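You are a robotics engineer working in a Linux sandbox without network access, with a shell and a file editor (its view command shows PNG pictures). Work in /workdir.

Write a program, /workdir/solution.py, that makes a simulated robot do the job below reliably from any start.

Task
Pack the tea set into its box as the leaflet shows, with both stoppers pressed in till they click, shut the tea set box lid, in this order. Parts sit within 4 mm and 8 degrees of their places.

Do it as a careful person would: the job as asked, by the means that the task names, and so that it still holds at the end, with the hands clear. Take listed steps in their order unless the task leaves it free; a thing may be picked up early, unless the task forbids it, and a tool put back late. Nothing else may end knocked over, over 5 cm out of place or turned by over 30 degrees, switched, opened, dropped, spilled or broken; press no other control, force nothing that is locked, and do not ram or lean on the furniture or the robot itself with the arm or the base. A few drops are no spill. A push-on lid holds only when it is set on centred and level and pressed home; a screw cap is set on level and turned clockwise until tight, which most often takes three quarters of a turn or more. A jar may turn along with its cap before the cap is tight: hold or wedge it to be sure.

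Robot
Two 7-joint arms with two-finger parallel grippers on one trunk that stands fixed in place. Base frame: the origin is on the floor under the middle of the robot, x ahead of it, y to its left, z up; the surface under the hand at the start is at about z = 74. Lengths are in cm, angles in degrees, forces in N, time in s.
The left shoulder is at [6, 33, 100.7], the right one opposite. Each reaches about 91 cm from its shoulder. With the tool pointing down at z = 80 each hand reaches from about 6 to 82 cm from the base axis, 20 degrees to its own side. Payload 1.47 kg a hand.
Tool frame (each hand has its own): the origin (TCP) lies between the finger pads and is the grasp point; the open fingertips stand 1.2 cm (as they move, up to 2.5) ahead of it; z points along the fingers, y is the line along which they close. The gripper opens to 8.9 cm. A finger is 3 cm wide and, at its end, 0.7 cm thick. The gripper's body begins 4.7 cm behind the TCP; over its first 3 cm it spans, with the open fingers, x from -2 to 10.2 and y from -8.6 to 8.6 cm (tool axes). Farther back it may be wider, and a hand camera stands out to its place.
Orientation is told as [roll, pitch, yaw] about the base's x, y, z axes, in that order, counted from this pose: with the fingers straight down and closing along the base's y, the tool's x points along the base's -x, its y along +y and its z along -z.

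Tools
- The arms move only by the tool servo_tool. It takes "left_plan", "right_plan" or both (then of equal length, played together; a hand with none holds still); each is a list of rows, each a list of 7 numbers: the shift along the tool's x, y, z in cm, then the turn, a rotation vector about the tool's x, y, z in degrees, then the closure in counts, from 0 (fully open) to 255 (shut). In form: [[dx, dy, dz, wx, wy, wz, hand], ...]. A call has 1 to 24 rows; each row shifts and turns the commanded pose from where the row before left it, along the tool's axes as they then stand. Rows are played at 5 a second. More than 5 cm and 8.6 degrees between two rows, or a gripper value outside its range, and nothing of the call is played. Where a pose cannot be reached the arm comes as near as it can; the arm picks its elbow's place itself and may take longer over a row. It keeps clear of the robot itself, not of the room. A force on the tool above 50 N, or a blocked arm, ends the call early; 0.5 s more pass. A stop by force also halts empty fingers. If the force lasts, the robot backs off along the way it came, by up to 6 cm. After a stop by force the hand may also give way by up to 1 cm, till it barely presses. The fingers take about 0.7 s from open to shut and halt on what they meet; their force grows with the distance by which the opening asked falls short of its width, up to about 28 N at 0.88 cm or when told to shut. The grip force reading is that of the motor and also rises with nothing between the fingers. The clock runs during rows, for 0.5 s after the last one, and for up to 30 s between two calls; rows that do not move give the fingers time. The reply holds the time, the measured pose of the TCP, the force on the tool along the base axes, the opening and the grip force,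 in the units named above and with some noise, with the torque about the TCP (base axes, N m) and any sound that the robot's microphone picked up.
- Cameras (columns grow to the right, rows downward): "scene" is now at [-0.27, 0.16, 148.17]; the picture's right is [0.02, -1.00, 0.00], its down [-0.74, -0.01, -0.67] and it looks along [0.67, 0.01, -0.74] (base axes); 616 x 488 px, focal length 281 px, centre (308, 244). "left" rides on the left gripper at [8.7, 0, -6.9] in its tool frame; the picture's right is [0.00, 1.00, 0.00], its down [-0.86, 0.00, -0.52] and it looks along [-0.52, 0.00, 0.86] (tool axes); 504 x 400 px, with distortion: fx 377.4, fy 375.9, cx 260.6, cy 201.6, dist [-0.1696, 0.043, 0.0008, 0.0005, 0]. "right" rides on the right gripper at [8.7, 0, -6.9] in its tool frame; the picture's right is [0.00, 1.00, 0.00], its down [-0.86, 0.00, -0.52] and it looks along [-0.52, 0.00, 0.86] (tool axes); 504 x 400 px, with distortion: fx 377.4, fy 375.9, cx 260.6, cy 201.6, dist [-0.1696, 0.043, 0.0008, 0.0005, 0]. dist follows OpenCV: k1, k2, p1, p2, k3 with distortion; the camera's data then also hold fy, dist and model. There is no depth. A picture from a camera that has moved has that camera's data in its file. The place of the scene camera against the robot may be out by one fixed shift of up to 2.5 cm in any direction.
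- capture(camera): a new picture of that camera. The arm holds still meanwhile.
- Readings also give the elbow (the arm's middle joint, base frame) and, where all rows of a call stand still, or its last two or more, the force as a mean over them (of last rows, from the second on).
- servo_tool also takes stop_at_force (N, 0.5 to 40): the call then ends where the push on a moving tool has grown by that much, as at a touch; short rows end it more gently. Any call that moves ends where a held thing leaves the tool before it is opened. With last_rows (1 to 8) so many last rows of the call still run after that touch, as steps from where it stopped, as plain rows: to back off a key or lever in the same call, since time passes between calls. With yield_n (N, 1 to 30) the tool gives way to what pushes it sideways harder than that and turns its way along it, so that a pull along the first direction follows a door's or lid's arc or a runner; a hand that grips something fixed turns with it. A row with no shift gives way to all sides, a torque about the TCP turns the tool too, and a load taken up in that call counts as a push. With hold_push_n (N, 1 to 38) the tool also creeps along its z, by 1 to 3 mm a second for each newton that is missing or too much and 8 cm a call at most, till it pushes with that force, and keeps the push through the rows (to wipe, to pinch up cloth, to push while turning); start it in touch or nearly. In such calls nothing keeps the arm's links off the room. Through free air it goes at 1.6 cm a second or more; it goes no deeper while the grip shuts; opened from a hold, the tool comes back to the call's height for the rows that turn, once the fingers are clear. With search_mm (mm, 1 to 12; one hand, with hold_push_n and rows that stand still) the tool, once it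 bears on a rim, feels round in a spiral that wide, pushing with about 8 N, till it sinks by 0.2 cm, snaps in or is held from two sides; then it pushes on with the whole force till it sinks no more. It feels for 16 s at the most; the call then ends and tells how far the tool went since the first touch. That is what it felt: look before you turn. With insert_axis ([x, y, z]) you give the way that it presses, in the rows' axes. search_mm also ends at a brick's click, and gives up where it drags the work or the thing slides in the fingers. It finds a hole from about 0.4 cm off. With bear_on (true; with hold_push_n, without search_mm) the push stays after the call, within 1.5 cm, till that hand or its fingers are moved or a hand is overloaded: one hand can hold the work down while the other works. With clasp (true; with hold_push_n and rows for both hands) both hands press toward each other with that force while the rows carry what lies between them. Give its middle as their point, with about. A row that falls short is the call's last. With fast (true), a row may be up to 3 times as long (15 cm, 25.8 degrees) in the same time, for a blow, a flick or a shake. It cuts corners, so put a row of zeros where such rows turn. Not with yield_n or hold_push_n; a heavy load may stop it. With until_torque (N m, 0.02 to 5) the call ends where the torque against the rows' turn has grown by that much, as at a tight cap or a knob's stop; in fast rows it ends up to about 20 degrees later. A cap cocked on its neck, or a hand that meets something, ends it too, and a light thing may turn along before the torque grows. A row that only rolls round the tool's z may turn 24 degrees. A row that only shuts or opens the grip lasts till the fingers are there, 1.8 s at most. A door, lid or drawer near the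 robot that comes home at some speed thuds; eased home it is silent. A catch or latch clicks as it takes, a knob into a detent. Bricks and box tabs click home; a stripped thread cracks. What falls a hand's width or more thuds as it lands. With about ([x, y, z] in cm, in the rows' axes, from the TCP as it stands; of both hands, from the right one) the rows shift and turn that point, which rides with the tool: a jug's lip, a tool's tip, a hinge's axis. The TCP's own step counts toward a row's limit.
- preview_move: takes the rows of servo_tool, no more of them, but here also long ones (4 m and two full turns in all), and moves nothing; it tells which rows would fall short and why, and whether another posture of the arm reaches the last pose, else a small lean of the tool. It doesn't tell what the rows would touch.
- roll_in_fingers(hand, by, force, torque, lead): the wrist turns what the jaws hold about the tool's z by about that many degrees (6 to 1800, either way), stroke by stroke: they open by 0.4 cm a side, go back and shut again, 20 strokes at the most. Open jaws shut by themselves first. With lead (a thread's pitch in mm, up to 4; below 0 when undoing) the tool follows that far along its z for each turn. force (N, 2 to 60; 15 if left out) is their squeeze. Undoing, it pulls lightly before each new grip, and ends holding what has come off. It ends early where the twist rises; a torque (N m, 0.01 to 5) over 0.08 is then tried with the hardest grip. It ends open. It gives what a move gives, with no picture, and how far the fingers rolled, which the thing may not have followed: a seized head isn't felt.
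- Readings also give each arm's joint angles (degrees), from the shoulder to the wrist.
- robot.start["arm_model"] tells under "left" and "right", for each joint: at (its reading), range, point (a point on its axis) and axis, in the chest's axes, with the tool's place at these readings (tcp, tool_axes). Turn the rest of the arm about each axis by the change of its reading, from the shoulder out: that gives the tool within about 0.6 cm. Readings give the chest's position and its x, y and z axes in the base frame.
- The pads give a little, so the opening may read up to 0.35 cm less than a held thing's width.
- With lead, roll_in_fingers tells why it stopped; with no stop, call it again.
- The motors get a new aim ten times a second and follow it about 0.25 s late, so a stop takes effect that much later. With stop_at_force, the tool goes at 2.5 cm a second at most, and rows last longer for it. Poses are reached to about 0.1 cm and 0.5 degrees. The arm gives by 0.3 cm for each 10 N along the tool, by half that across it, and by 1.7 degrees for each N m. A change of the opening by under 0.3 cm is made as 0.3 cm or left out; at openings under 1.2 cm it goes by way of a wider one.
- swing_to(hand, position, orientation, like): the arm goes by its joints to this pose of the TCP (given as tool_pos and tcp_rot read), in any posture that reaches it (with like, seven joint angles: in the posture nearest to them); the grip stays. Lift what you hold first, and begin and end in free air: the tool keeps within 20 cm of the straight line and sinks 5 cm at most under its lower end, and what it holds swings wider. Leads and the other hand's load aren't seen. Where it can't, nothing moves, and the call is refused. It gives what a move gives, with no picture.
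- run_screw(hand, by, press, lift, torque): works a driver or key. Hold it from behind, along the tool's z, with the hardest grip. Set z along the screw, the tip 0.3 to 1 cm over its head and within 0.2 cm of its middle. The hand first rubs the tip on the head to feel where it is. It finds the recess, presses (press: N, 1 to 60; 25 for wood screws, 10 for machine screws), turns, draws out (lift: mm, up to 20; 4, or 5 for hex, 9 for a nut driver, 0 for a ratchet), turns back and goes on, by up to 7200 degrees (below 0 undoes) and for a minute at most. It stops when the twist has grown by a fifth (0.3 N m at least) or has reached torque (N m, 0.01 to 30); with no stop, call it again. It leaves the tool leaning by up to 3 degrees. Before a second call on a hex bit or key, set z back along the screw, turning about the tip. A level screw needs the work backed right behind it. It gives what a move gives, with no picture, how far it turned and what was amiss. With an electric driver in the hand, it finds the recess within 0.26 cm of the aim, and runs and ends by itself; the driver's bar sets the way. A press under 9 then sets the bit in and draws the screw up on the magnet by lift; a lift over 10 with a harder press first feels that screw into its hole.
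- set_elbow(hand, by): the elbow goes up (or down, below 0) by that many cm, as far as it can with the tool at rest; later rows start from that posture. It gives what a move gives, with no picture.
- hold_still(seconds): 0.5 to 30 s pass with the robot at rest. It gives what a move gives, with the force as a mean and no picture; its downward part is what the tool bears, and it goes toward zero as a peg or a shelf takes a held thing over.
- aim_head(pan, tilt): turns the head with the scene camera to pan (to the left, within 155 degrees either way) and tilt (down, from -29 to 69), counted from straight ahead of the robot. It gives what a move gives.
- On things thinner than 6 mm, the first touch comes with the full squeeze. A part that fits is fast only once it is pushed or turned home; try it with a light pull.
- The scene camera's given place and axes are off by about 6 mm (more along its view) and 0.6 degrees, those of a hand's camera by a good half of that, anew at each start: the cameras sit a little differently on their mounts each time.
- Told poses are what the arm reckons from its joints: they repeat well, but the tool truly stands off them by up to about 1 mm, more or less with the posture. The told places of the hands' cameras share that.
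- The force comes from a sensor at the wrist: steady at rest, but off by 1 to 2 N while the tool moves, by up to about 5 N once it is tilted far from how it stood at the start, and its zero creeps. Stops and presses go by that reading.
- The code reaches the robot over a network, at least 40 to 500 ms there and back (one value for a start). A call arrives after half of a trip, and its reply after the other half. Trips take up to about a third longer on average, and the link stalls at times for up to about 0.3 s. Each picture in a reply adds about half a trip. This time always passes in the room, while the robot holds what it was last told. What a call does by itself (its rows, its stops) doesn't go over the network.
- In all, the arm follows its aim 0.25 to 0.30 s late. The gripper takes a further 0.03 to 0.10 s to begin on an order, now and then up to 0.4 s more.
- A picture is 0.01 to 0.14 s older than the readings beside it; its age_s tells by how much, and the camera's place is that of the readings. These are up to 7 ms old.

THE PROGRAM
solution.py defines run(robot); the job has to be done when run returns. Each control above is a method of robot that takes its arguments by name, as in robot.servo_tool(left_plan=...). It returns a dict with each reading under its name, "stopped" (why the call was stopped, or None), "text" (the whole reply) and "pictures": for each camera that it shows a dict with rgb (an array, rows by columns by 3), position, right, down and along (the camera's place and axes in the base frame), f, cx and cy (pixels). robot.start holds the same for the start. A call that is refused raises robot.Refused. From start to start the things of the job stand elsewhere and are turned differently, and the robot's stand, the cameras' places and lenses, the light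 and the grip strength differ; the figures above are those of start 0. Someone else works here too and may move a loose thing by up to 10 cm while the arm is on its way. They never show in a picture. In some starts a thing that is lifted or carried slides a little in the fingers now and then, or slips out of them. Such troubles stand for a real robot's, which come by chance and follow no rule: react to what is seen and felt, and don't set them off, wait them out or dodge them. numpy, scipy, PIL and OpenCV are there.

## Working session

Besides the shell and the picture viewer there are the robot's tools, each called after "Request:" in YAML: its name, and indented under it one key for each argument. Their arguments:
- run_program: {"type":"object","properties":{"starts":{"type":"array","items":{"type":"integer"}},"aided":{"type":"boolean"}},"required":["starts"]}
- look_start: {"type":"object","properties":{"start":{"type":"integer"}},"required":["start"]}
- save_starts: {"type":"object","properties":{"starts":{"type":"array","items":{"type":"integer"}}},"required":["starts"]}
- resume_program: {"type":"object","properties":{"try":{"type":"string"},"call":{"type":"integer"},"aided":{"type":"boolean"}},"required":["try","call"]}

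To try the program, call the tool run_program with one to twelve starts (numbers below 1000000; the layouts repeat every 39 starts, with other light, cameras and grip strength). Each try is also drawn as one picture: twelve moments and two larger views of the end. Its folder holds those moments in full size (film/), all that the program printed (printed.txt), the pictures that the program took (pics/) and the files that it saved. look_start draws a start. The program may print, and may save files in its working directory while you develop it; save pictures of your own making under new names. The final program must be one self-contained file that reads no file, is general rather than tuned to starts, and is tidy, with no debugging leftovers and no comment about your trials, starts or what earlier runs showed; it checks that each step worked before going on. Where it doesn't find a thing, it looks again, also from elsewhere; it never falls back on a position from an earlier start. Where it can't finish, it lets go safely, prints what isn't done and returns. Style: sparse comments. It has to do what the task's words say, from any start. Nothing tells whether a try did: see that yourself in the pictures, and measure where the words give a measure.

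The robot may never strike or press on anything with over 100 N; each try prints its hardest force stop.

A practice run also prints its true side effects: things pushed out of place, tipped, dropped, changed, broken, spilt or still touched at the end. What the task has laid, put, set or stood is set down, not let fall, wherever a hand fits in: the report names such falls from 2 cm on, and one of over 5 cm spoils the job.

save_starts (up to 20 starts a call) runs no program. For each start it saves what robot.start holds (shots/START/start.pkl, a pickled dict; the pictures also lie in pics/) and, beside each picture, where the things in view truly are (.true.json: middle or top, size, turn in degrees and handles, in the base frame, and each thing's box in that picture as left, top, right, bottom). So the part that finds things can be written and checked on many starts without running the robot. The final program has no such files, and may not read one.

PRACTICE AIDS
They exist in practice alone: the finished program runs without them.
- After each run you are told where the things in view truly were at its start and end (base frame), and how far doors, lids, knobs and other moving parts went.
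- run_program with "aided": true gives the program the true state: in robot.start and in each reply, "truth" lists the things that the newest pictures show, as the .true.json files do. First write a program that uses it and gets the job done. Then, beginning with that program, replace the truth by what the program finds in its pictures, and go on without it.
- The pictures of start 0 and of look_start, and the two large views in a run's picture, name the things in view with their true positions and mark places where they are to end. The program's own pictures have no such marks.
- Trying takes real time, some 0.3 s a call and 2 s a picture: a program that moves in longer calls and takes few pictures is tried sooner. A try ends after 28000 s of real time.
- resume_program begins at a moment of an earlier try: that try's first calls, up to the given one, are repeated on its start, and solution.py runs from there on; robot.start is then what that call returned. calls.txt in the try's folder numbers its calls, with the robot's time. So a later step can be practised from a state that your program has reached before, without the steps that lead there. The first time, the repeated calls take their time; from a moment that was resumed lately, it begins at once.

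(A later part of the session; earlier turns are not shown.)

```bash
cd /workdir/dev; cat tr.sh; ./tr.sh 040_start48 1 175 170 | cut -c1-200
```

```text
#!/bin/sh
# tr.sh RUN FROM TO [width]
awk -v a=$2 -v b=$3 '{ if ($1 ~ /^[0-9]+$/) n=$1; if (n>=a && n<=b) print }' /workdir/runs/$1/trace.txt | sed -E 's/ J \[[^]]*\]//; s/ M \[[^]]*\]//; s/  +/ /g; s/np.float64//g; s/array//g; s/\[ /[/g; s/ \]/]/g; s/stopped in row/STOP row/; s/[a-z_]+>([a-z_]+>[a-z_]+>[a-z_]+)/\1/' | cut -c1-${4:-190}
1 PIC 0 left _restore>look
2 PIC 1 right _restore>look
3 479 r travel>go>swing 0 [36.68 -10.78 93.71] [0.5 59.9 133.1] F [-0.1 -0.4 -0.3] o 8.88 0.1 
4 PIC 2 right survey>look>look
 ## note missing white caddy,black caddy,pitcher,pot,black stopper,strainer,tea pet,cup,cup | extra 
5 485 r park>go>swing 0 [28.02 -47.99 112.] [-0.2 10. 169.9] F [0. -0.1 -0.2] o 8.88 0.1 
6 488 l travel>go>swing 0 [61.83 58.62 97.02] [0.2 44.9 97.3] F [-0.2 0.1 0.3] o 8.88 0.0 
7 PIC 3 left survey>look>look
 ## note missing white caddy,black caddy,pitcher,black stopper,strainer,tea pet,cup | extra 
8 492 l travel>go>swing 0 [82.9 47.58 93.69] [0.3 60. 131.6] F [0.2 -0.2 0.2] o 8.88 0.0 
9 PIC 4 left survey>look>look
 ## note missing white caddy,black caddy,pitcher,black stopper,strainer,tea pet,cup | extra 
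10 497 l travel>go>swing 0 [30.1 51.62 93.69] [0. 59.9 135.9] F [-0.1 -0.1 0.3] o 8.88 0.1 
11 PIC 5 left survey>look>look
 ## note missing white caddy,black caddy,pitcher,black stopper,strainer,tea pet,cup | extra black stopper
12 502 l park>go>swing 0 [28.03 48.03 112.] [-0.1 10. -170.1] F [-0.1 -0.1 0.1] o 8.88 0.2 
13 505 r travel>go>swing 0 [32.72 -8.98 98.58] [-0.1 30.9 -148.9] F [0.3 -0.4 -0.2] o 8.88 0.0 
14 PIC 6 right survey>look>look
 ## note missing white caddy,black caddy,pitcher,black stopper,tea pet | extra 
15 509 r park>go>swing 0 [28. -48.05 112.01] [0. 10.1 169.9] F [0. -0.3 -0.3] o 8.88 0.0 
16 512 l travel>go>swing 0 [49.65 63.57 93.71] [-0.2 59.8 133.1] F [-0.4 -0.1 -0.1] o 8.88 0.0 
17 PIC 7 left survey>look>look
 ## note missing white caddy,black caddy,pitcher,black stopper,tea pet | extra 
18 517 l park>go>swing 0 [28.01 48.07 112.01] [0.2 10.1 -170.1] F [0. -0.1 0.2] o 8.88 0.0 
19 520 r travel>go>swing 0 [58.84 -52.47 93.66] [-0.6 59.9 -137.5] F [0.3 0.1 -0.2] o 8.88 0.1 
20 PIC 8 right survey>look>look
 ## note missing white caddy,black caddy,pitcher,black stopper,tea pet | extra 
21 523 r travel>go>swing 0 [81.58 -13.01 96.96] [0.1 44.9 -124.7] F [0. -0.1 -0.2] o 8.88 0.0 
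22 PIC 9 right survey>look>look
 ## note missing white caddy,black caddy,pitcher,black stopper,tea pet | extra 
23 526 r travel>go>swing 0 [79.45 -22.75 93.75] [0.2 59.8 -114.9] F [0.3 0.2 -0.2] o 8.88 0.1 
24 PIC 10 right survey>look>look
 ## note missing white caddy,black caddy,pitcher,black stopper,tea pet | extra 
25 531 r travel>go>swing 0 [52.34 -18.99 92.9] [0.2 23.2 150.1] F [0.1 -0.3 -0.2] o 8.88 0.0 
26 533 r travel>go>swing 0 [62.72 -8.62 89.09] [0. 74.7 144.8] F [-0.1 -0.4 -0.2] o 8.88 0.1 
27 PIC 11 right survey>look>look
 ## note missing white caddy,black caddy,pitcher,black stopper,tea pet | extra 
28 536 r travel>go>swing 0 [70.85 -10.12 96.79] [0. 48.4 173.8] F [0.1 0. -0.1] o 8.88 0.0 
29 539 r travel>go>swing 0 [82.43 -11.41 98.59] [0. 31.1 -157.4] F [0.2 0. -0.3] o 8.88 0.1 
30 PIC 12 right survey>look>look
 ## note missing white caddy,black caddy,pitcher,black stopper,tea pet | extra 
31 543 r park>go>swing 0 [27.93 -47.99 111.95] [-0.1 10.5 170.1] F [0.4 -0.1 -0.4] o 8.88 0.0 
32 547 l travel>go>swing 0 [42.73 51.54 98.59] [0.1 31.2 -63.2] F [-0.3 -0.7 -0.3] o 8.88 0.1 
33 PIC 13 left survey>look>look
 ## note missing white caddy,black caddy,pitcher,black stopper,tea pet | extra 
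34 554 l travel>go>swing 0 [73.6 44.94 93.64] [0. 59.9 102.8] F [-0.2 0.3 -0.1] o 8.88 0.0 
35 PIC 14 left survey>look>look
 ## note missing white caddy,black caddy,pitcher,black stopper,tea pet | extra 
36 558 l park>go>swing 0 [28. 48.03 112.02] [0.1 10. -170.] F [0. 0. -0.1] o 8.88 0.0 
37 561 r travel>go>swing 0 [84.15 -15.84 96.94] [0. 45. -135.2] F [0.2 -0.2 -0.1] o 8.88 0.1 
38 PIC 15 right survey>look>look
 ## note missing white caddy,black caddy,pitcher,black stopper,tea pet | extra 
39 565 r park>go>swing 0 [27.98 -48.09 111.98] [-0.2 10.1 169.9] F [0.1 -0.1 -0.1] o 8.88 0.0 
40 568 l travel>go>swing 0 [72.67 42.05 97.03] [0. 0. -106.] F [0.1 -0.2 -0.6] o 8.88 0.1 
41 PIC 16 left survey>look>look
 ## note missing white caddy,black caddy,pitcher,black stopper,tea pet | extra 
42 572 l travel>go>swing 0 [63.02 41.11 99.08] [-0.2 36.8 -177.9] F [-0.1 -0.2 -0.3] o 8.88 0.0 
43 575 l travel>go>swing 0 [57.59 41.92 93.68] [0.2 60.2 144.6] F [-0.3 -0.2 -0.2] o 8.88 0.1 
44 PIC 17 left survey>look>look
 ## note missing white caddy,black caddy,pitcher,black stopper,tea pet | extra 
45 580 l park>go>swing 0 [27.96 48.04 112.03] [0. 10.2 -169.7] F [-0.2 -0.3 0.] o 8.88 0.1 
46 583 r travel>go>swing 0 [82.52 -12.91 98.62] [-0.1 31.1 -130.2] F [0.1 -0.1 -0.1] o 8.88 0.1 
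47 PIC 18 right survey>look>look
 ## note missing white caddy,black caddy,pitcher,black stopper,tea pet | extra 
48 587 r park>go>swing 0 [28.05 -47.96 112.05] [0.1 10.2 170.2] F [0.1 -0.3 -0.2] o 8.88 0.0 
49 590 l travel>go>swing 0 [89.43 50.21 96.96] [0.2 44.7 -175.5] F [-0.1 -0.3 0.1] o 8.88 0.1 
50 PIC 19 left survey>look>look
 ## note missing white caddy,black caddy,pitcher,black stopper,tea pet | extra 
51 594 l travel>go>grip 1 [89.41 50.24 97.] [0.2 44.8 -175.5] F [0.1 -0.3 -0.1] o 4.76 0.1 
52 597 l travel>go>swing 0 [72.29 15.63 104.59] [0.1 36.4 -174.2] F [-0.2 -0.2 -0.4] o 4.76 0.0 
53 PIC 20 left take_lid>look>look
 settle box agree 0.92 d [-0.09 -0.15 -0.02] rot [0. 0. -0.09]
54 598 l take_lid>align>line 3 [73.07 15.75 103.31] [0.1 36.2 -174.3] F [0.1 -0.1 0.] o 4.76 0.0 
55 600 l lead_lid>take_lid>line 6 [74.52 15.95 101.28] [0.1 36.2 -174.2] F [0. 0.1 0.1] o 4.76 0.1 
56 602 l lead_lid>take_lid>grip 1 [74.53 15.88 101.35] [0.2 36.2 -174.3] F [0.2 -0.9 0.2] o 3.2 10.4 
57 603 l lid_lowered>lead_lid>swing_lid 5 [68.3 15.23 102.56] [0.2 36.1 -174.3] F [0.5 -1.9 1.] o 3.2 10.4 
58 605 l lid_lowered>lead_lid>swing_lid 5 [62.14 14.6 102.09] [0.2 36. -174.2] F [0.4 -2.3 0.4] o 3.2 10.6 
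59 607 l lid_lowered>lead_lid>swing_lid 5 [56.27 14. 99.96] [0.1 36.1 -174.2] F [0.2 -0.1 -0.3] o 3.2 10.2 
60 609 l lid_lowered>lead_lid>swing_lid 5 [51.16 13.5 96.36] [0.2 36. -174.3] F [1.1 -1.1 -1.1] o 3.2 10.6 
61 611 l lid_lowered>lead_lid>swing_lid 5 [47.09 13.1 91.43] [0.2 39.1 -174.4] F [1.2 0.7 -1.2] o 3.2 10.8 
62 612 l lid_lowered>lead_lid>swing_lid 4 [45.07 12.88 87.26] [0.3 39.9 -174.2] F [1.2 -2.1 -1.1] o 3.2 10.5 
63 616 r travel>go>swing 0 [64.41 0.3 104.54] [-0.1 20. 176.6] F [0. -0.2 -0.3] o 8.88 0.1 
64 617 r travel>go>swing 0 [72.19 9.68 98.66] [0. 30.7 -176.2] F [-0.1 -0.1 -0.3] o 8.88 0.1 
65 PIC 21 right survey>look>look
 ## note missing white caddy,black caddy,pitcher,black stopper,tea pet | extra 
66 622 r travel>go>swing 0 [79.64 -11.02 98.58] [-0.3 31. -128.1] F [0.1 -0.3 -0.1] o 8.88 0.1 
67 PIC 22 right survey>look>look
 ## note missing white caddy,black caddy,pitcher,black stopper,tea pet | extra 
68 625 r park>go>swing 0 [27.98 -48.07 111.95] [0. 10.2 170.] F [-0.3 -0.1 -0.1] o 8.88 0.1 
69 627 l raise_lid>lead_lid>swing_lid 5 [47.92 13.17 92.71] [-0.1 38. -174.4] F [-3.2 2. 0.9] o 3.2 10.9 
70 629 l raise_lid>lead_lid>swing_lid 5 [52.12 13.6 97.29] [-0.1 36.1 -174.5] F [-2. 0. 1.3] o 3.2 10.5 
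71 631 l raise_lid>lead_lid>swing_lid 5 [57.27 14.13 100.52] [-0.1 36.1 -174.5] F [-0.2 -0.4 -0.3] o 3.2 10.6 
72 632 l raise_lid>lead_lid>swing_lid 5 [63.18 14.72 102.33] [0. 36.1 -174.5] F [-0.6 1.1 -0.2] o 3.2 9.8 
73 634 l raise_lid>lead_lid>swing_lid 5 [69.24 15.35 102.52] [0. 36.1 -174.5] F [-0.3 0.9 0.] o 3.2 10.9 
74 636 l raise_lid>lead_lid>swing_lid 4 [73.71 15.8 101.61] [0.1 36.1 -174.4] F [0.3 1. 0.2] o 3.2 10.1 
75 637 l lead_lid>let_lid_go>grip 1 [73.69 15.79 101.62] [0.1 36.2 -174.4] F [-0.1 0.2 -0.1] o 4.76 0.1 
76 639 l lead_lid>let_lid_go>line 6 [71.35 15.57 104.83] [0.1 36.2 -174.4] F [0.2 -0.1 -0.1] o 4.76 0.0 
77 641 l travel>go>swing 0 [72.84 15.76 104.97] [-0.1 28.2 -174.5] F [-0.2 -0.3 -0.1] o 4.76 0.1 
78 PIC 23 left take_lid>look>look
 settle box agree 0.95 d [-0.11 -0.06 -0.02] rot [0. 0. 0.05]
79 642 l take_lid>align>line 3 [73.49 15.96 103.68] [-0.1 28.2 -174.5] F [-0.2 0. 0.1] o 4.76 0.1 
80 644 l lead_lid>take_lid>line 6 [74.62 16.06 101.43] [-0.1 28.2 -174.5] F [-0.2 -0.1 0.] o 4.76 0.0 
81 646 l lead_lid>take_lid>grip 1 [74.64 16. 101.46] [0. 28.2 -174.6] F [-0.1 -0.2 0.3] o 3.2 10.1 
82 647 l lid_lowered>lead_lid>swing_lid 5 [68.71 15.38 102.66] [0. 28. -174.5] F [0.1 -1.7 0.1] o 3.2 10.2 
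83 649 l lid_lowered>lead_lid>swing_lid 5 [62.66 14.73 102.28] [0. 28. -174.5] F [-0.1 -2.3 0.3] o 3.2 10.7 
84 650 l lead_lid>let_lid_go>grip 1 [62.67 14.81 102.24] [0. 27.9 -174.5] F [-0.1 -0.5 -0.1] o 4.76 0.0 
85 652 l lead_lid>let_lid_go>line 5 [60.84 14.61 105.8] [0. 28. -174.5] F [0.1 -0.1 -0.2] o 4.76 0.1 
86 654 l park>go>swing 0 [28. 48.02 112.] [0. 10.3 -170.2] F [-0.2 -0.4 0.2] o 4.76 0.1 
87 656 r travel>go>grip 1 [28.02 -48.05 112.02] [0. 10. 170.1] F [0.1 -0.2 0.1] o 4.8 0.0 
88 659 r travel>go>swing 0 [45.18 -26.98 109.43] [0.1 10. 171.3] F [0. -0.2 -0.1] o 4.8 0.1 
89 661 r travel>go>swing 0 [59.17 14.46 104.4] [0.2 47.9 -174.5] F [0.1 -0.4 -0.4] o 4.8 0.1 
90 PIC 24 right take_lid>look>look
 settle box agree 0.95 d [0.03 0.13 -0.] rot [0. 0. 0.35]
91 663 r take_lid>align>line 3 [60.41 14.62 103.4] [0. 47.9 -174.] F [-0.2 -0.4 -0.2] o 4.8 0.0 
92 666 r lead_lid>take_lid>line 7 [62.31 14.82 101.74] [0. 47.9 -174.] F [-0.1 -0.3 -0.2] o 4.8 0.0 
93 667 r lead_lid>take_lid>grip 1 [62.3 14.79 101.74] [0.1 47.9 -174.] F [-0.1 -0.8 -0.1] o 3.2 10.5 
94 669 r lid_lowered>lead_lid>swing_lid 5 [56.29 14.15 99.64] [0.1 47.9 -174.] F [0.4 -0.5 -0.1] o 3.2 10.3 
95 671 r lid_lowered>lead_lid>swing_lid 5 [51.1 13.61 96.03] [0. 47.9 -174.1] F [1.5 -1.7 -0.1] o 3.2 10.4 
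96 673 r lid_lowered>lead_lid>swing_lid 5 [47.02 13.17 91.13] [0. 47.9 -174.1] F [1.8 -0.4 -0.1] o 3.2 10.4 
97 674 r lid_lowered>lead_lid>swing_lid 4 [44.96 12.94 86.8] [0. 47.9 -174.] F [1.4 0.4 0.] o 3.2 10.2 
98 678 l travel>go>swing 0 [71.61 32.6 98.7] [-0.3 15. -151.2] F [0. 0. -0.3] o 4.76 0.1 
99 680 l travel>go>grip 1 [71.77 32.49 98.72] [-0.3 15. -151.2] F [-0.3 0.3 -0.2] o 8.88 0.0 
100 PIC 25 left survey>look>look
 ## note missing white caddy,black caddy,pitcher,black stopper,tea pet | extra 
101 685 l travel>go>swing 0 [62.73 -2.59 98.56] [0.3 30.9 63.] F [-0.3 0. -0.3] o 8.88 0.0 
102 PIC 26 left survey>look>look
 ## note missing white caddy,black caddy,pitcher,black stopper,tea pet | extra 
103 689 l park>go>swing 0 [27.95 48.03 112.01] [0. 10.1 -170.] F [-0.2 0.1 -0.2] o 8.88 0.2 
104 690 r raise_lid>lead_lid>swing_lid 5 [47.91 13.26 92.58] [0.3 47.9 -173.9] F [-1.7 -1.9 0.2] o 3.2 10.3 
105 692 r raise_lid>lead_lid>swing_lid 5 [52.23 13.73 97.1] [0.1 48. -173.9] F [-2. 0.8 1.4] o 3.2 10.2 
106 694 r raise_lid>lead_lid>swing_lid 5 [57.66 14.32 100.38] [0.1 47.9 -173.9] F [-0.8 1.4 0.9] o 3.2 10.6 
107 696 r raise_lid>lead_lid>swing_lid 4 [62.25 14.82 101.8] [0.2 48. -174.] F [-0.2 -0.9 1.4] o 3.2 10.4 
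108 697 r lead_lid>let_lid_go>grip 1 [62.23 14.83 101.77] [0.2 48. -174.] F [0. -0.4 -0.2] o 4.76 0.1 
109 699 r lead_lid>let_lid_go>line 5 [59.25 14.53 104.46] [0.2 48. -174.] F [0.5 0.1 0.] o 4.76 0.1 heard: thud 
110 701 r park>go>swing 0 [45.14 -27.01 109.42] [0. 9.9 171.4] F [0.1 0.2 0.2] o 4.76 0.0 
111 703 r park>go>swing 0 [27.97 -48.01 111.98] [0. 10. 170.] F [0.3 -0.3 -0.3] o 4.76 0.0 
112 705 l travel>go>grip 1 [28. 48.02 112.02] [0. 10.1 -170.1] F [-0.3 0.3 -0.3] o 4.76 0.0 
113 708 l travel>go>swing 0 [60.88 14.75 105.82] [-0.1 28.1 -173.9] F [-0.1 0.5 -0.1] o 4.76 0.1 
114 PIC 27 left take_lid>look>look
 settle box agree 0.05 d [0.09 0.06 0.] rot [0. 0. 0.02]
 settle box agree 0.07 d [-0.03 -0.22 -0.01] rot [0. 0. 0.26]
 settle box agree 0.07 d [0.06 0.03 -0.] rot [0. 0. 0.05]
!! Setback: the box is not where it was
115 711 l park>go>swing 0 [28.01 48.04 112.03] [-0.1 10.1 -169.9] F [-0.1 0. -0.5] o 4.76 0.1 
116 PIC 28 scene bring_lid_to>check_box>look_from_head
 ## check_box (0, ([57.42, 14.29]), -83.99093953974874)
117 716 l travel>go>swing 0 [43.79 12.94 85.35] [0. 4. -173.8] F [-0.2 0.2 -0.4] o 4.76 0.1 
118 716 l travel>go>swing 0 [43.89 12.89 83.88] [0. 4. -173.8] F [0.1 0.4 -0.3] o 4.76 0.0 
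119 PIC 29 left take_lid>look>look
120 718 l take_lid>align>line 3 [43.92 12.93 82.38] [0. 4. -173.8] F [-0.1 -0.3 0.1] o 4.76 0.2 
121 720 l lead_lid>take_lid>line 7 [44.02 12.97 79.87] [0. 4. -173.8] F [-0.1 -0.2 0.1] o 4.76 0.2 
122 722 l lead_lid>take_lid>grip 1 [44.05 12.9 79.93] [0. 4. -173.9] F [0.1 -0.2 0.] o 3.2 10.2 
123 724 l bring_lid_to>lead_lid>swing_lid 5 [44.74 12.97 85.88] [0.1 7.9 -174.] F [-1.4 2.2 -0.9] o 3.2 9.8 
124 726 l bring_lid_to>lead_lid>swing_lid 5 [47.17 13.23 91.6] [0.2 7.9 -174.1] F [-0.9 -0.4 -0.6] o 3.2 9.2 
125 728 l bring_lid_to>lead_lid>swing_lid 5 [51.1 13.68 96.48] [0.2 7.9 -174.2] F [-0.1 -2.1 -0.4] o 3.2 10.3 
126 730 l bring_lid_to>lead_lid>swing_lid 5 [56.11 14.2 100.03] [0.1 8.2 -174.2] F [0.6 -1.1 -2.9] o 3.2 9.8 
127 732 l bring_lid_to>lead_lid>swing_lid 5 [61.76 14.73 102.2] [-0.1 11.8 -174.] F [-0.1 -0.4 0.] o 2.64 0.0 STOP row 5 (left hand): the held thing left the tool; the co
128 733 l lose_lid>let_lid_go>grip 1 [61.77 14.73 102.24] [0. 11.9 -174.] F [-0.1 -0.3 -0.1] o 4.76 0.1 
129 735 l lose_lid>let_lid_go>line 6 [60.92 14.64 106.11] [0. 11.9 -174.] F [-0.1 -0.1 -0.1] o 4.76 0.0 heard: thud 
!! Setback: the lid got away from the hand: STOP row 5 (left hand): the held thing left the tool; the commanded pose is now the measured one
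130 737 l park>go>swing 0 [27.96 47.99 111.95] [0. 10. -169.8] F [-0.3 -0.1 -0.1] o 4.76 0.0 
131 PIC 30 scene bring_lid_to>check_box>look_from_head
 ## check_box (0, ([57.42, 14.29]), -83.99093953974874)
132 740 l travel>go>swing 0 [43.8 12.92 85.32] [-0.2 4. -173.9] F [-0.5 -0.4 0.2] o 4.76 0.1 
133 741 l travel>go>swing 0 [43.76 12.85 83.84] [0. 4. -173.9] F [-0.2 0. -0.1] o 4.76 0.1 
134 PIC 31 left take_lid>look>look
135 743 l take_lid>align>line 3 [43.87 12.85 82.35] [-0.1 4. -173.9] F [-0.3 0. -0.3] o 4.76 0.0 
136 745 l lead_lid>take_lid>line 7 [44.06 12.81 79.86] [0. 4.1 -173.9] F [-0.3 -0.5 -0.1] o 4.76 0.1 
137 747 l lead_lid>take_lid>grip 1 [44.04 12.86 79.86] [0. 4. -173.9] F [-0.2 0. -0.2] o 3.2 10.4 
138 749 l bring_lid_to>lead_lid>swing_lid 5 [44.77 12.98 85.85] [0. 7.9 -174.2] F [-1.4 -1.3 -0.5] o 3.2 10.0 
139 751 l bring_lid_to>lead_lid>swing_lid 5 [47.24 13.2 91.61] [-0.1 7.9 -174.1] F [0.6 1.7 -1.8] o 3.2 9.8 
140 753 l bring_lid_to>lead_lid>swing_lid 5 [51.13 13.63 96.47] [0. 8. -174.2] F [-0.8 -0.2 -0.4] o 3.2 10.5 
141 754 l bring_lid_to>lead_lid>swing_lid 5 [56.13 14.11 100.03] [-0.1 8.1 -173.9] F [1.6 -0.8 -3.5] o 3.2 9.8 
142 756 l bring_lid_to>lead_lid>swing_lid 5 [61.77 14.71 102.18] [0.1 12.1 -173.9] F [0. -0.2 -0.6] o 2.64 0.0 STOP row 5 (left hand): the held thing left the tool; the c
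143 758 l lose_lid>let_lid_go>grip 1 [61.74 14.67 102.19] [0.1 12.2 -174.] F [-0.5 -0.2 -0.1] o 4.76 0.0 heard: thud 
144 760 l lose_lid>let_lid_go>line 5 [60.86 14.6 106.1] [0.1 12.2 -174.] F [-0.3 0. -0.2] o 4.76 0.1 
!! Setback: the lid got away from the hand: STOP row 5 (left hand): the held thing left the tool; the commanded pose is now the measured one
145 762 l park>go>swing 0 [27.97 48.01 111.98] [0.1 10.2 -170.2] F [0. 0.1 -0.4] o 4.76 0.1 
146 PIC 32 scene bring_lid_to>check_box>look_from_head
 ## check_box (0, ([57.42, 14.29]), -83.99093953974874)
147 766 l travel>go>swing 0 [43.77 12.99 85.38] [0.1 4.3 -173.7] F [-0.6 -0.1 -0.3] o 4.76 0.0 
148 768 l travel>go>swing 0 [43.83 12.84 83.92] [0. 4.3 -173.7] F [-0.4 -0.1 0.] o 4.76 0.2 
149 PIC 33 left take_lid>look>look
150 770 l take_lid>align>line 3 [43.84 12.89 82.35] [0. 4.2 -173.7] F [-0.2 -0.1 -0.3] o 4.76 0.1 
151 772 l lead_lid>take_lid>line 7 [44.08 12.87 79.89] [0.1 4.3 -173.7] F [-0.2 0. 0.1] o 4.76 0.1 
152 773 l lead_lid>take_lid>grip 1 [44.07 12.89 79.89] [0. 4.3 -174.2] F [0. 0.2 0.] o 3.2 10.6 
153 775 l bring_lid_to>lead_lid>swing_lid 5 [44.82 12.98 85.93] [-0.2 8. -174.3] F [-1.3 -0.9 -0.8] o 3.2 9.8 
154 777 l bring_lid_to>lead_lid>swing_lid 5 [47.26 13.24 91.59] [-0.2 8. -174.2] F [-0.4 -0.4 -1.1] o 3.2 10.0 
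155 779 l bring_lid_to>lead_lid>swing_lid 5 [51.16 13.63 96.43] [-0.2 8. -174.2] F [-0.4 1.5 -1.3] o 3.2 10.0 
156 781 l bring_lid_to>lead_lid>swing_lid 5 [56.17 14.2 100.03] [-0.2 8. -174.3] F [1. -1.3 -3.4] o 3.2 9.5 
157 782 l bring_lid_to>lead_lid>swing_lid 5 [61.8 14.74 102.12] [-0.1 11.8 -174.] F [-0.1 -0.4 -0.4] o 2.68 0.0 STOP row 5 (left hand): the held thing left the tool; the 
158 784 l lose_lid>let_lid_go>grip 1 [61.79 14.74 102.15] [-0.1 11.8 -174.] F [-0.3 -0.2 -0.1] o 4.76 0.1 
159 786 l lose_lid>let_lid_go>line 6 [61. 14.66 106.02] [-0.1 11.8 -174.1] F [-0.1 -0.4 -0.2] o 4.76 0.1 heard: thud 
!! Setback: the lid got away from the hand: STOP row 5 (left hand): the held thing left the tool; the commanded pose is now the measured one
160 788 l park>go>swing 0 [27.98 48.02 112.02] [0. 10.2 -169.9] F [-0.1 -0.6 -0.1] o 4.76 0.0 
161 PIC 34 scene bring_lid_to>check_box>look_from_head
 ## check_box (0, ([57.42, 14.29]), -83.99093953974874)
162 791 l travel>go>swing 0 [43.78 12.93 85.36] [-0.3 4.3 -173.6] F [-0.2 -0.2 -0.1] o 4.76 0.2 
163 792 l travel>go>swing 0 [43.82 12.8 83.85] [-0.1 4. -174.1] F [-0.5 -0.1 0.1] o 4.76 0.1 
164 PIC 35 left take_lid>look>look
165 794 l take_lid>align>line 3 [43.88 12.85 82.35] [-0.1 4. -174.1] F [-0.2 -0.2 0.] o 4.76 0.1 
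166 796 l lead_lid>take_lid>line 7 [44.02 12.86 79.86] [-0.1 4. -174.1] F [-0.1 -0.3 -0.1] o 4.76 0.0 
167 797 l lead_lid>take_lid>grip 1 [44.01 12.89 79.86] [-0.1 4. -174.1] F [-0.2 -0.2 0.] o 3.2 10.1 
168 799 l bring_lid_to>lead_lid>swing_lid 5 [44.76 12.98 85.91] [0. 7.7 -174.] F [-2.3 -0.2 -0.2] o 3.2 10.6 
169 801 l bring_lid_to>lead_lid>swing_lid 5 [47.26 13.23 91.65] [-0.1 7.7 -174.1] F [-0.7 -0.1 -0.9] o 3.2 10.5 
170 803 l bring_lid_to>lead_lid>swing_lid 5 [51.14 13.64 96.42] [-0.1 7.7 -174.1] F [1. -0.4 -2.2] o 3.2 10.0 
171 805 l bring_lid_to>lead_lid>swing_lid 5 [56.12 14.12 100.02] [-0.1 7.9 -174.1] F [1.3 -0.9 -4.1] o 3.2 10.1 
172 806 l bring_lid_to>lead_lid>swing_lid 5 [61.76 14.75 102.02] [-0.1 11.7 -174.1] F [0. 0. -0.9] o 2.64 0.0 STOP row 5 (left hand): the held thing left the tool; the co
173 807 l lose_lid>let_lid_go>grip 1 [61.75 14.77 102.06] [0. 12. -174.1] F [-0.6 -0.2 0.6] o 4.76 0.0 
174 809 l lose_lid>let_lid_go>line 5 [60.91 14.72 105.96] [0. 11.9 -174.1] F [-0.1 -0.3 -0.2] o 4.76 0.0 heard: thud 
!! Setback: the lid got away from the hand: STOP row 5 (left hand): the held thing left the tool; the commanded pose is now the measured one
175 811 l park>go>swing 0 [27.91 48.05 111.95] [0.2 9.9 -169.9] F [0.1 -0.4 -0.1] o 4.76 0.0 
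```

```bash
cd /workdir/dev; ./tr.sh 040_start48 175 771 170 | grep -E "any_way|!!|check_box|examine|take_lid>grip|let_lid_go>line" | cut -c1-170 | head -70; ./tr.sh 040_start48 175 196 150 | grep -E "swing_lid|grip"
```

```text
176 PIC 36 scene bring_lid_to>check_box>look_from_head
 ## check_box (0, ([56.18, 14.22]), -83.40203667975831)
182 821 l lead_lid>take_lid>grip 1 [42.83 12.66 79.9] [-0.1 4.2 -173.2] F [0. -0.3 0.2] o 3.2 10.4 
191 837 l lead_lid>let_lid_go>line 5 [71.87 15.93 105.74] [-0.1 11.9 -173.3] F [-0.3 -0.3 0.3] o 4.76 0.2 
193 PIC 38 scene bring_lid_to>check_box>look_from_head
 ## check_box (108, ([56.18, 14.22]), -83.40203667975831)
199 852 r lead_lid>take_lid>grip 1 [73.2 16.22 101.26] [-0.1 44.1 -173.8] F [-0.1 0.2 2.1] o 3.2 10.9 
223 895 r lead_lid>let_lid_go>line 6 [69.69 15.85 104.4] [0. 44. -173.5] F [-0.1 -0.3 -0.2] o 4.76 0.2 
231 908 l lead_lid>take_lid>grip 1 [73.31 16.23 101.42] [-0.1 32.1 -173.8] F [0.5 -3. 0.2] o 3.2 10.8 
251 944 l lead_lid>let_lid_go>line 5 [70.47 15.94 105.17] [0. 32.1 -174.1] F [-0.2 -0.5 0.2] o 4.76 0.1 
 ## any_way_up white caddy True match 0.02 lean 90 dir -174 [42.25 10.61 76.77]
!! Setback: no hand can get a close look
287 1024 r lead_lid>take_lid>grip 1 [73.09 16.41 101.22] [0. 44.3 -173.6] F [-1.9 1.3 2.3] o 3.2 10.9 
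304 1055 r lead_lid>let_lid_go>line 5 [69.59 15.89 104.32] [0.1 44. -173.6] F [-0.3 -0.3 -0.2] o 4.76 0.0 
312 1069 l lead_lid>take_lid>grip 1 [73.28 16.31 101.46] [0. 32.2 -173.9] F [0.9 -2.5 2.8] o 3.2 10.7 
326 1094 l lead_lid>let_lid_go>line 5 [70.43 15.94 105.23] [0. 32. -173.8] F [-0.7 -0.8 0.6] o 4.76 0.0 
 ## any_way_up black caddy True match 0.06 lean 90 dir 59 [44.62 13.01 76.77]
 ## any_way_up black caddy True match 0.02 lean 90 dir 95 [43.78 16.24 76.77]
!! Setback: no hand can get a close look
350 1141 r lead_lid>take_lid>grip 1 [73. 16.45 101.2] [0.1 44.2 -173.6] F [-1.8 0.8 2.3] o 3.2 10.1 
364 1165 r lead_lid>let_lid_go>line 5 [69.54 16.06 104.22] [0.3 44.2 -173.4] F [-0.1 -0.3 -0.2] o 4.76 0.0 
372 1181 l lead_lid>take_lid>grip 1 [73.29 16.45 101.42] [0. 32.1 -173.7] F [0. -1.1 1.1] o 3.2 10.4 
392 1217 l lead_lid>let_lid_go>line 5 [70.35 16.1 105.12] [0.2 32. -173.6] F [-0.8 -1.1 0.7] o 4.76 0.0 
 ## any_way_up black caddy True match 0.03 lean 90 dir -119 [44.7 13.09 76.77]
 ## any_way_up black caddy False match 0.03 lean 147 dir -85 [44.98 11.68 80.88]
 ## any_way_up black caddy True match 0.02 lean 90 dir -163 [44.07 16.48 76.77]
!! Setback: no black caddy was found
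474 1380 r lead_lid>take_lid>grip 1 [72.94 16.57 101.17] [0.1 44.1 -173.3] F [-2.6 1. 1.5] o 3.2 10.4 
493 1414 r lead_lid>let_lid_go>line 5 [69.52 16.14 104.2] [0.3 44.1 -173.1] F [-0.8 -0.1 -0.3] o 4.76 0.0 
501 1429 l lead_lid>take_lid>grip 1 [73.21 16.54 101.42] [0.2 32. -173.3] F [-0.3 -1.5 0.8] o 3.2 10.3 
521 1467 l lead_lid>let_lid_go>line 6 [70.32 16.19 104.97] [-0.1 31.9 -173.4] F [-0.6 -1. 0.6] o 4.76 0.0 
 ## any_way_up black caddy True match 0.02 lean 90 dir -68 [44.12 12.27 76.77]
 ## any_way_up black caddy True match 0.04 lean 90 dir 63 [43.83 16.86 76.77]
!! Setback: no hand can get a close look
559 1544 r lead_lid>take_lid>grip 1 [72.9 16.7 101.19] [0. 44.3 -173.6] F [-0.2 2.3 1.6] o 3.2 10.2 
573 1569 r lead_lid>let_lid_go>line 5 [69.37 16.34 104.34] [0.1 44. -173.2] F [-0.9 -0.4 -0.2] o 4.76 0.0 
581 1584 l lead_lid>take_lid>grip 1 [73.18 16.71 101.34] [-0.1 32.1 -173.4] F [-0.1 -1.4 0.3] o 3.2 10.6 
601 1620 l lead_lid>let_lid_go>line 5 [70.24 16.35 105.] [0. 32. -173.5] F [-0.5 -0.9 0.5] o 4.76 0.1 
 ## any_way_up black caddy True match 0.02 lean 90 dir -113 [44.34 12.32 76.77]
 ## any_way_up black caddy True match 0.03 lean 90 dir 60 [44.17 17.93 76.77]
!! Setback: no hand can get a close look
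622 1665 r lead_lid>take_lid>grip 1 [72.96 16.84 101.17] [-0.1 44.2 -173.2] F [-2.5 0.9 2.8] o 3.2 10.5 
636 1689 r lead_lid>let_lid_go>line 5 [69.56 16.4 104.24] [0.2 44.1 -172.9] F [-0.8 0.2 -0.2] o 4.76 0.1 
644 1705 l lead_lid>take_lid>grip 1 [73.23 16.8 101.37] [0.3 32. -173.1] F [0.3 -1.9 0.7] o 3.2 10.2 
664 1741 l lead_lid>let_lid_go>line 6 [70.35 16.51 105.04] [0.2 32.1 -173.5] F [-0.5 -0.8 0.5] o 4.76 0.0 
 ## any_way_up black caddy True match 0.03 lean 90 dir -113 [44.52 12.89 76.77]
 ## any_way_up black caddy True match 0.03 lean 90 dir 162 [44.12 18.43 76.77]
!! Setback: no hand can get a close look
688 1789 l lead_lid>take_lid>grip 1 [73.19 16.9 101.38] [-0.1 32. -173.3] F [0.5 -3.7 0.6] o 3.2 10.6 
702 1813 l lead_lid>let_lid_go>line 5 [70.18 16.63 105.03] [-0.1 32. -173.4] F [-0.1 -0.7 0.7] o 4.76 0.2 
707 1820 l lead_lid>take_lid>grip 1 [73.22 17.01 101.43] [0.1 28.1 -173.3] F [0.2 -2.7 0.6] o 3.2 10.4 
711 1826 l lead_lid>let_lid_go>line 5 [59.34 15.33 105.81] [0. 28. -173.2] F [-0.2 -1.1 0.1] o 4.76 0.2 
719 1841 r lead_lid>take_lid>grip 1 [60.95 15.56 101.74] [0.1 48. -172.6] F [-0.8 0.6 -0.3] o 3.2 10.7 
736 1872 r lead_lid>let_lid_go>line 6 [58.01 15.33 104.33] [0.1 48. -172.6] F [-0.7 0.3 -0.5] o 4.76 0.1 heard: thud 
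!! Setback: the box is not where it was
743 PIC 148 scene bring_lid_to>check_box>look_from_head
 ## check_box (0, ([56.13, 15.02]), -82.7899662251751)
749 1894 l lead_lid>take_lid>grip 1 [42.84 13.32 79.94] [0. 3.9 -172.9] F [0. -3.4 0.1] o 3.2 10.7 
756 1906 l lose_lid>let_lid_go>line 6 [59.63 15.51 106.11] [0. 12. -173.] F [-0.4 -1.2 0.3] o 4.76 0.0 heard: thud 
!! Setback: the lid got away from the hand: STOP row 5 (left hand): the held thing left the tool; the commanded pose is now the measured one
758 PIC 150 scene bring_lid_to>check_box>look_from_head
 ## check_box (0, ([56.13, 15.02]), -82.7899662251751)
764 1918 l lead_lid>take_lid>grip 1 [42.82 13.36 79.92] [-0.2 4.1 -173.] F [-0.8 -0.3 0.6] o 3.2 10.6 
771 1930 l lose_lid>let_lid_go>line 5 [59.69 15.42 106.12] [-0.1 12. -172.8] F [-0.2 -0.8 0.4] o 4.76 0.1 heard: thud 
!! Setback: the lid got away from the hand: STOP row 5 (left hand): the held thing left the tool; the commanded pose is now the measured one
182 821 l lead_lid>take_lid>grip 1 [42.83 12.66 79.9] [-0.1 4.2 -173.2] F [0. -0.3 0.2] o 3.2 10.4 
183 823 l bring_lid_to>lead_lid>swing_lid 5 [43.57 12.77 85.97] [-0.1 8. -173.6] F [-2.9 -1.3 0.3] o 3.2 10.1 
184 825 l bring_lid_to>lead_lid>swing_lid 5 [46. 13.02 91.74] [0.1 8.1 -173.5] F [-0.5 -0.3 -0.6] o 3.2 10.8 
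185 827 l bring_lid_to>lead_lid>swing_lid 5 [49.86 13.45 96.55] [0.1 8.1 -173.6] F [-0.5 -1.9 -0.4] o 3.2 10.5 
186 828 l bring_lid_to>lead_lid>swing_lid 5 [54.9 13.97 100.22] [0.1 8. -173.5] F [-0.2 -0.8 -0.8] o 3.2 10.7 
187 830 l bring_lid_to>lead_lid>swing_lid 5 [60.58 14.64 102.24] [-0.1 11.8 -173.2] F [0.3 -0.7 -3.3] o 3.2 10.5 
188 832 l bring_lid_to>lead_lid>swing_lid 5 [66.6 15.29 102.79] [-0.2 11.8 -173.3] F [-0.2 -0.9 -5.1] o 3.2 10.6 
189 834 l bring_lid_to>lead_lid>swing_lid 5 [72.7 15.97 101.7] [-0.1 11.9 -173.3] F [-0.9 -1.2 -3.2] o 3.2 10.3 
190 835 l lead_lid>let_lid_go>grip 1 [72.67 16.02 101.81] [-0.1 12. -173.3] F [0. -0.2 0.2] o 4.76 0.0 
```

```bash
cd /workdir/dev; cat grid.py pics.py; ./py grid.py 040 20 23 24 27 29 21
```

```text
from pics import *
import sys
P=pics(sys.argv[1]);sheet([Canvas(P[int(i)],0.8).out(i) for i in sys.argv[2:]],3)
from load import *
import pickle,glob
def pics(run):
    P=pickle.load(open(glob.glob(f"/workdir/runs/{run}"+("" if "start" in run else "*")+f"/pics.pkl")[0],'rb'))
    for p in P: p['pic']['rgb']=cv2.imdecode(p['pic']['rgb'],1)
    return P
def mkview(p,eye=None):
    v=View(p['pic'],p['balance'] if p['balance'] is not None else (0,0))
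    if p['side']!='scene':
        v.mount(p['eye'] if eye is None else eye); b=finger_balls(p['opening']); v.cover_balls(apply(p['tool'],b[:,:3]),b[:,3]+0.4)
    return v
class Canvas:
    def __init__(s,p,k=2): s.k=k; s.im=cv2.resize(p['pic']['rgb'][...,::-1],None,fx=k,fy=k,interpolation=cv2.INTER_CUBIC)
    def dots(s,px,c,r=1):
        for x in np.reshape(px,(-1,2)):
            if np.isfinite(x).all() and abs(x).max()<3000: cv2.circle(s.im,tuple((((x+0.5)*s.k-0.5)*16).round().astype(int).tolist()),int(r*16),c,-1,cv2.LINE_AA,4)
    def out(s,t=''):
        im=np.ascontiguousarray(s.im[::-1,::-1]); cv2.putText(im,str(t),(5,20),0,0.6,(0,0,255),2); return im
def sheet(ims,cols,f='/workdir/dev/v.png'):
    ims=list(ims)
    while len(ims)%cols: ims.append(np.zeros_like(ims[0]))
    cv2.imwrite(f,np.vstack([np.hstack(ims[i:i+cols]) for i in range(0,len(ims),cols)]))
```

View /workdir/dev/v.png

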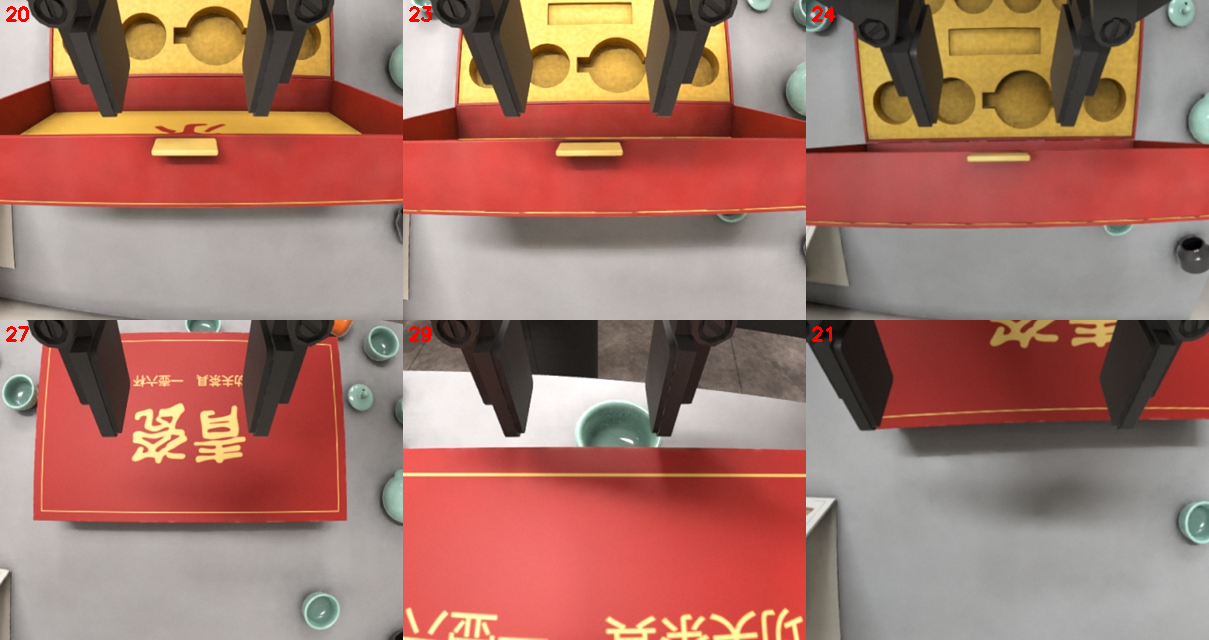

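```bash
cd /workdir/dev; cat > c13.py <<'EOF'
from ed import *
sub(A,"""LEAFLET = np""","""LID_EDGE = outline([(x, 2 * HALF_Y, LID_DEPTH) for x in (-HALF_X, HALF_X)], 0.4, False)
LEAFLET = np""")
sub(C,"""def fit_mount(""",'''def lid_angle(view, box, angle):
    """The angle of a raised lid, from the edge between its top and its front."""
    lid = lid_frame(box, angle)
    pose, agree = fit([view.but(solids=[])], lambda *_: LID_EDGE, lid, (0, 0, 0, 3, 0, 0), (1.5, 0.6, 0.2))
    return angle + twist(inverse(lid) @ pose)[3] * (agree > 0.4)


def fit_mount(''')
sub(G,"""        for stretch in np.array_split(angles, (len(angles) + 3) // 4):""","""        for stretch in np.array_split(angles, (len(angles) + 1) // 2):""")
sub(G,"""                self.lose_lid(arm, f'the lid got away from the hand: {stopped}')""",
"""                self.planner.setbacks.append((arm, arm.state))
                self.lose_lid(arm, f'the lid got away from the hand: {stopped}')""")
sub(G,"""        if end == 0:
            arm.follow""","""        if end == LID_POISED:
            self.poise_lid(move)
        if end == 0:
            arm.follow""")
sub(G,"""    def lose_lid(""",'''    def poise_lid(self, move):
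        """Bring the lid to where it balances, by sight, since its tab creeps in the fingers."""
        box, aim = self.world.box, LID_POISED
        for _ in range(4):
            error = LID_POISED - lid_angle(self.look(move.arm), box, LID_POISED)
            if abs(error) < 0.35:
                break
            aim += np.clip(error, -2, 2)
            move.arm.line(move.state(box, aim), 0.5)

    def lose_lid(''')
sub(G,"arm.grip(TAB_WIDTH - 0.4)","arm.grip(TAB_WIDTH - 0.6)")
cut(G,"        if not self.survey(known):\n","        return [part for part in world.loose(kind) if part.sure]",
'''        if not self.survey(known) and not self.survey(known, 2) and world.hidden_by_lid():
            lowest = {tuple(holds): moves for moves, _, holds in list(self.planner.lowerings())[::-1]}
            for moves in sorted(lowest.values(), key=len):
                if not known() and world.hidden_by_lid():
                    with self.lid_lowered(moves):
                        self.survey(known, 2)
        if not known() and not self.examine(kind, self.fell.get(kind, world.box[:3, 3])):
            world.seen[:] = 0
            self.survey(known)
''')
sub(G,"and not self.survey(known, 2) and world.hidden_by_lid():","and not self.survey(known, 2):")
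sub(E,"""    def in_box(self""",'''    def hidden_by_lid(self):
        """Whether there is table behind the lid that no picture has shown well."""
        x, y, _ = apply(inverse(self.box), self.cells[(self.seen < 1) & self.on_table(self.cells, 2)]).T
        return np.count_nonzero((np.abs(x) < HALF_X) & (y > 0) & (y < HALF_Y + 22)) > 6

    def in_box(self''')
cut(G,"        points = sorted(world.strays(self.recent, kind)","            pose, match = any_way_up",
'''        points = np.reshape(world.strays(self.recent, kind), (-1, 3))
        for _ in range(4):
            for other, tried in self.examined:
                points = points[(norm(points - tried) > 3) | (other is not kind)]
            if not len(points):
                break
            sightings = (norm(points[:, None] - points) < 2.5).sum(1)
            point, views = points[(norm(points - near) / 12 - np.log(sightings)).argmin()], []
            self.examined.append((kind, point))
            with suppress(Mishap):
                for _ in range(3):
                    views.append(self.close_up(point + 2 * UP, 21, views))
''')
sub(G,"""            pose, match = any_way_up(views, kind, point, world.on_table(point))
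""","""            pose, match = any_way_up(views, kind, point, world.on_table(point)) if views else (None, 0)
""")
sub(G,"""        self.fell = {}  ""","""        self.examined = []      # (kind, place) where a fallen part was looked for
        self.fell = {}  """)
sub(G,"world, self.fell[lost.kind], self.recent = self.world, lost.at, []","world, self.fell[lost.kind], self.recent, self.examined = self.world, lost.at, [], []")
sub(T,"_meth(Packer, 'check_box'","""_la = lid_angle
def lid_angle(*a):
    r = _la(*a); _say('  ## lid_angle %.2f' % r); return r
_meth(Packer, 'check_box'""")
EOF
./py c13.py; ./build.sh; cat > t.py <<'EOF'
from pics import *
import sys
for run in ['040','029_start50','029_start42','029_start53']:
  P=pics(run)
  for i,p in enumerate(P):
    if 'take_lid' in p['who'] and p['angle']>50:
        v=mkview(p);lid=lid_frame(p['box'],p['angle']);b=follow_box(v.but(solids=box_solids(p['box'],p['angle'])[1:]),p['box'])[0]
        print(run,i,p['side'],p['angle'],[round(lid_angle(v,b,p['angle']+d),2) for d in (-3,-1.5,0,1.5,3)])
EOF
./py t.py
```

```text
040 20 left 108 [np.float64(107.16), np.float64(107.16), np.float64(107.73), np.float64(108.27), np.float64(108.27)]
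040 23 left 108.0 [np.float64(107.23), np.float64(107.23), np.float64(107.73), np.float64(108.26), np.float64(108.26)]
040 24 right 78.3 [np.float64(77.2), np.float64(77.2), np.float64(78.12), np.float64(78.12), np.float64(78.12)]
040 27 left 78.3 [np.float64(73.82), np.float64(73.82), np.float64(74.85), np.float64(79.8), np.float64(81.3)]
040 39 right 108 [np.float64(107.03), np.float64(107.03), np.float64(108.15), np.float64(108.16), np.float64(108.16)]
040 44 left 108.0 [np.float64(107.26), np.float64(107.26), np.float64(107.78), np.float64(108.28), np.float64(108.28)]
040 57 right 108.0 [np.float64(107.06), np.float64(107.06), np.float64(108.19), np.float64(108.19), np.float64(108.2)]
040 59 left 108.0 [np.float64(107.18), np.float64(107.18), np.float64(108.11), np.float64(108.25), np.float64(108.25)]
040 67 right 108.0 [np.float64(107.18), np.float64(107.18), np.float64(108.32), np.float64(108.32), np.float64(108.32)]
040 68 left 108.0 [np.float64(107.21), np.float64(107.21), np.float64(107.73), np.float64(108.28), np.float64(108.28)]
040 102 right 108.0 [np.float64(107.14), np.float64(107.14), np.float64(108.28), np.float64(108.28), np.float64(108.28)]
040 105 left 108.0 [np.float64(107.3), np.float64(107.3), np.float64(107.8), np.float64(108.34), np.float64(108.34)]
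040 120 right 108.0 [np.float64(107.15), np.float64(107.15), np.float64(108.28), np.float64(108.28), np.float64(108.29)]
040 121 left 108.0 [np.float64(107.25), np.float64(107.25), np.float64(107.75), np.float64(108.29), np.float64(108.29)]
040 130 right 108.0 [np.float64(107.12), np.float64(107.12), np.float64(108.28), np.float64(108.29), np.float64(108.29)]
040 131 left 108.0 [np.float64(107.18), np.float64(107.18), np.float64(107.7), np.float64(108.26), np.float64(108.26)]
040 142 left 108.0 [np.float64(107.23), np.float64(107.24), np.float64(107.76), np.float64(108.3), np.float64(108.3)]
040 143 left 108.0 [np.float64(107.31), np.float64(107.31), np.float64(107.81), np.float64(108.35), np.float64(108.35)]
040 144 right 78.3 [np.float64(77.14), np.float64(77.14), np.float64(78.07), np.float64(78.07), np.float64(78.07)]
040 147 left 78.3 [np.float64(73.39), np.float64(73.39), np.float64(74.38), np.float64(79.8), np.float64(81.3)]
029_start50 32 left 108 [np.float64(107.01), np.float64(107.01), np.float64(108.0), np.float64(108.0), np.float64(108.0)]
029_start50 42 left 108.0 [np.float64(107.01), np.float64(107.01), np.float64(108.25), np.float64(108.25), np.float64(108.25)]
029_start50 43 right 68.0 [np.float64(65.0), np.float64(66.5), np.float64(68.0), np.float64(69.5), np.float64(71.0)]
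029_start50 46 left 68.0 [np.float64(65.0), np.float64(66.5), np.float64(68.0), np.float64(69.5), np.float64(71.0)]
029_start50 49 right 68.0 [np.float64(65.0), np.float64(66.5), np.float64(68.0), np.float64(69.5), np.float64(71.0)]
029_start50 52 left 68.0 [np.float64(66.96), np.float64(66.96), np.float64(68.37), np.float64(68.37), np.float64(71.0)]
029_start50 55 right 68.0 [np.float64(65.05), np.float64(65.05), np.float64(68.0), np.float64(69.5), np.float64(71.0)]
029_start50 62 right 108 [np.float64(107.51), np.float64(107.51), np.float64(107.89), np.float64(108.21), np.float64(108.25)]
029_start50 64 left 108.0 [np.float64(107.17), np.float64(107.17), np.float64(108.18), np.float64(108.18), np.float64(108.18)]
029_start50 96 right 108.0 [np.float64(107.27), np.float64(107.27), np.float64(108.29), np.float64(108.38), np.float64(108.38)]
029_start50 102 left 108.0 [np.float64(107.08), np.float64(107.08), np.float64(108.08), np.float64(108.08), np.float64(108.08)]
029_start53 28 right 108 [np.float64(106.63), np.float64(106.63), np.float64(107.98), np.float64(107.98), np.float64(107.97)]
```

```bash
cd /workdir/dev; cat > c14.py <<'EOF'
from ed import *
cut(C,"def lid_angle(","def fit_mount(","")
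sub(D,"def find_table(",'''def lid_angle(view, box, angle):
    """The angle of a raised lid, from where the red and yellow end at the edge between its front and top."""
    lid, mask = lid_frame(box, angle), cv2.GaussianBlur(box_coloured(view).astype(np.float32), (0, 0), 1)
    plain = view.but(tone=np.dstack([mask] * 3), solids=[])
    pose, agree = fit([plain], lambda *_: LID_EDGE, lid, (0, 0, 0, 3, 0, 0), (1.8, 0.6, 0.2))
    return angle + twist(inverse(lid) @ pose)[3] * (agree > 0.4)


def find_table(''')
EOF
./py c14.py; ./build.sh; sed -i 's/round(lid_angle(v,b,p\[.angle.\]+d),2)/round(float(lid_angle(v,b,p["angle"]+d)),2)/' t.py; ./py t.py | awk 'NR%2==1 || /78.3/'
```

```text
040 20 left 108 [107.65, 107.65, 108.26, 108.26, 108.26]
040 24 right 78.3 [78.08, 78.08, 78.08, 78.08, 78.08]
040 27 left 78.3 [73.84, 73.84, 73.84, 79.8, 81.3]
040 39 right 108 [108.02, 108.05, 108.06, 108.06, 108.06]
040 57 right 108.0 [105.0, 106.5, 108.1, 108.11, 108.11]
040 67 right 108.0 [107.98, 108.0, 108.21, 108.21, 108.22]
040 102 right 108.0 [108.01, 108.04, 108.19, 108.21, 108.21]
040 120 right 108.0 [108.12, 108.12, 108.19, 108.2, 108.21]
040 130 right 108.0 [107.72, 107.75, 108.18, 108.22, 108.22]
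040 142 left 108.0 [107.69, 107.72, 108.27, 108.27, 108.27]
040 144 right 78.3 [78.02, 78.02, 78.02, 78.03, 78.03]
040 147 left 78.3 [73.37, 73.37, 78.3, 79.8, 81.3]
029_start50 32 left 108 [108.0, 108.0, 108.01, 108.02, 108.02]
029_start50 43 right 68.0 [65.0, 66.5, 68.0, 69.5, 71.0]
029_start50 49 right 68.0 [65.0, 66.5, 68.0, 69.5, 71.0]
029_start50 55 right 68.0 [65.03, 65.03, 65.02, 65.02, 71.0]
029_start50 64 left 108.0 [108.16, 108.16, 108.17, 108.16, 108.17]
029_start50 102 left 108.0 [107.99, 108.02, 108.08, 108.08, 108.09]
```

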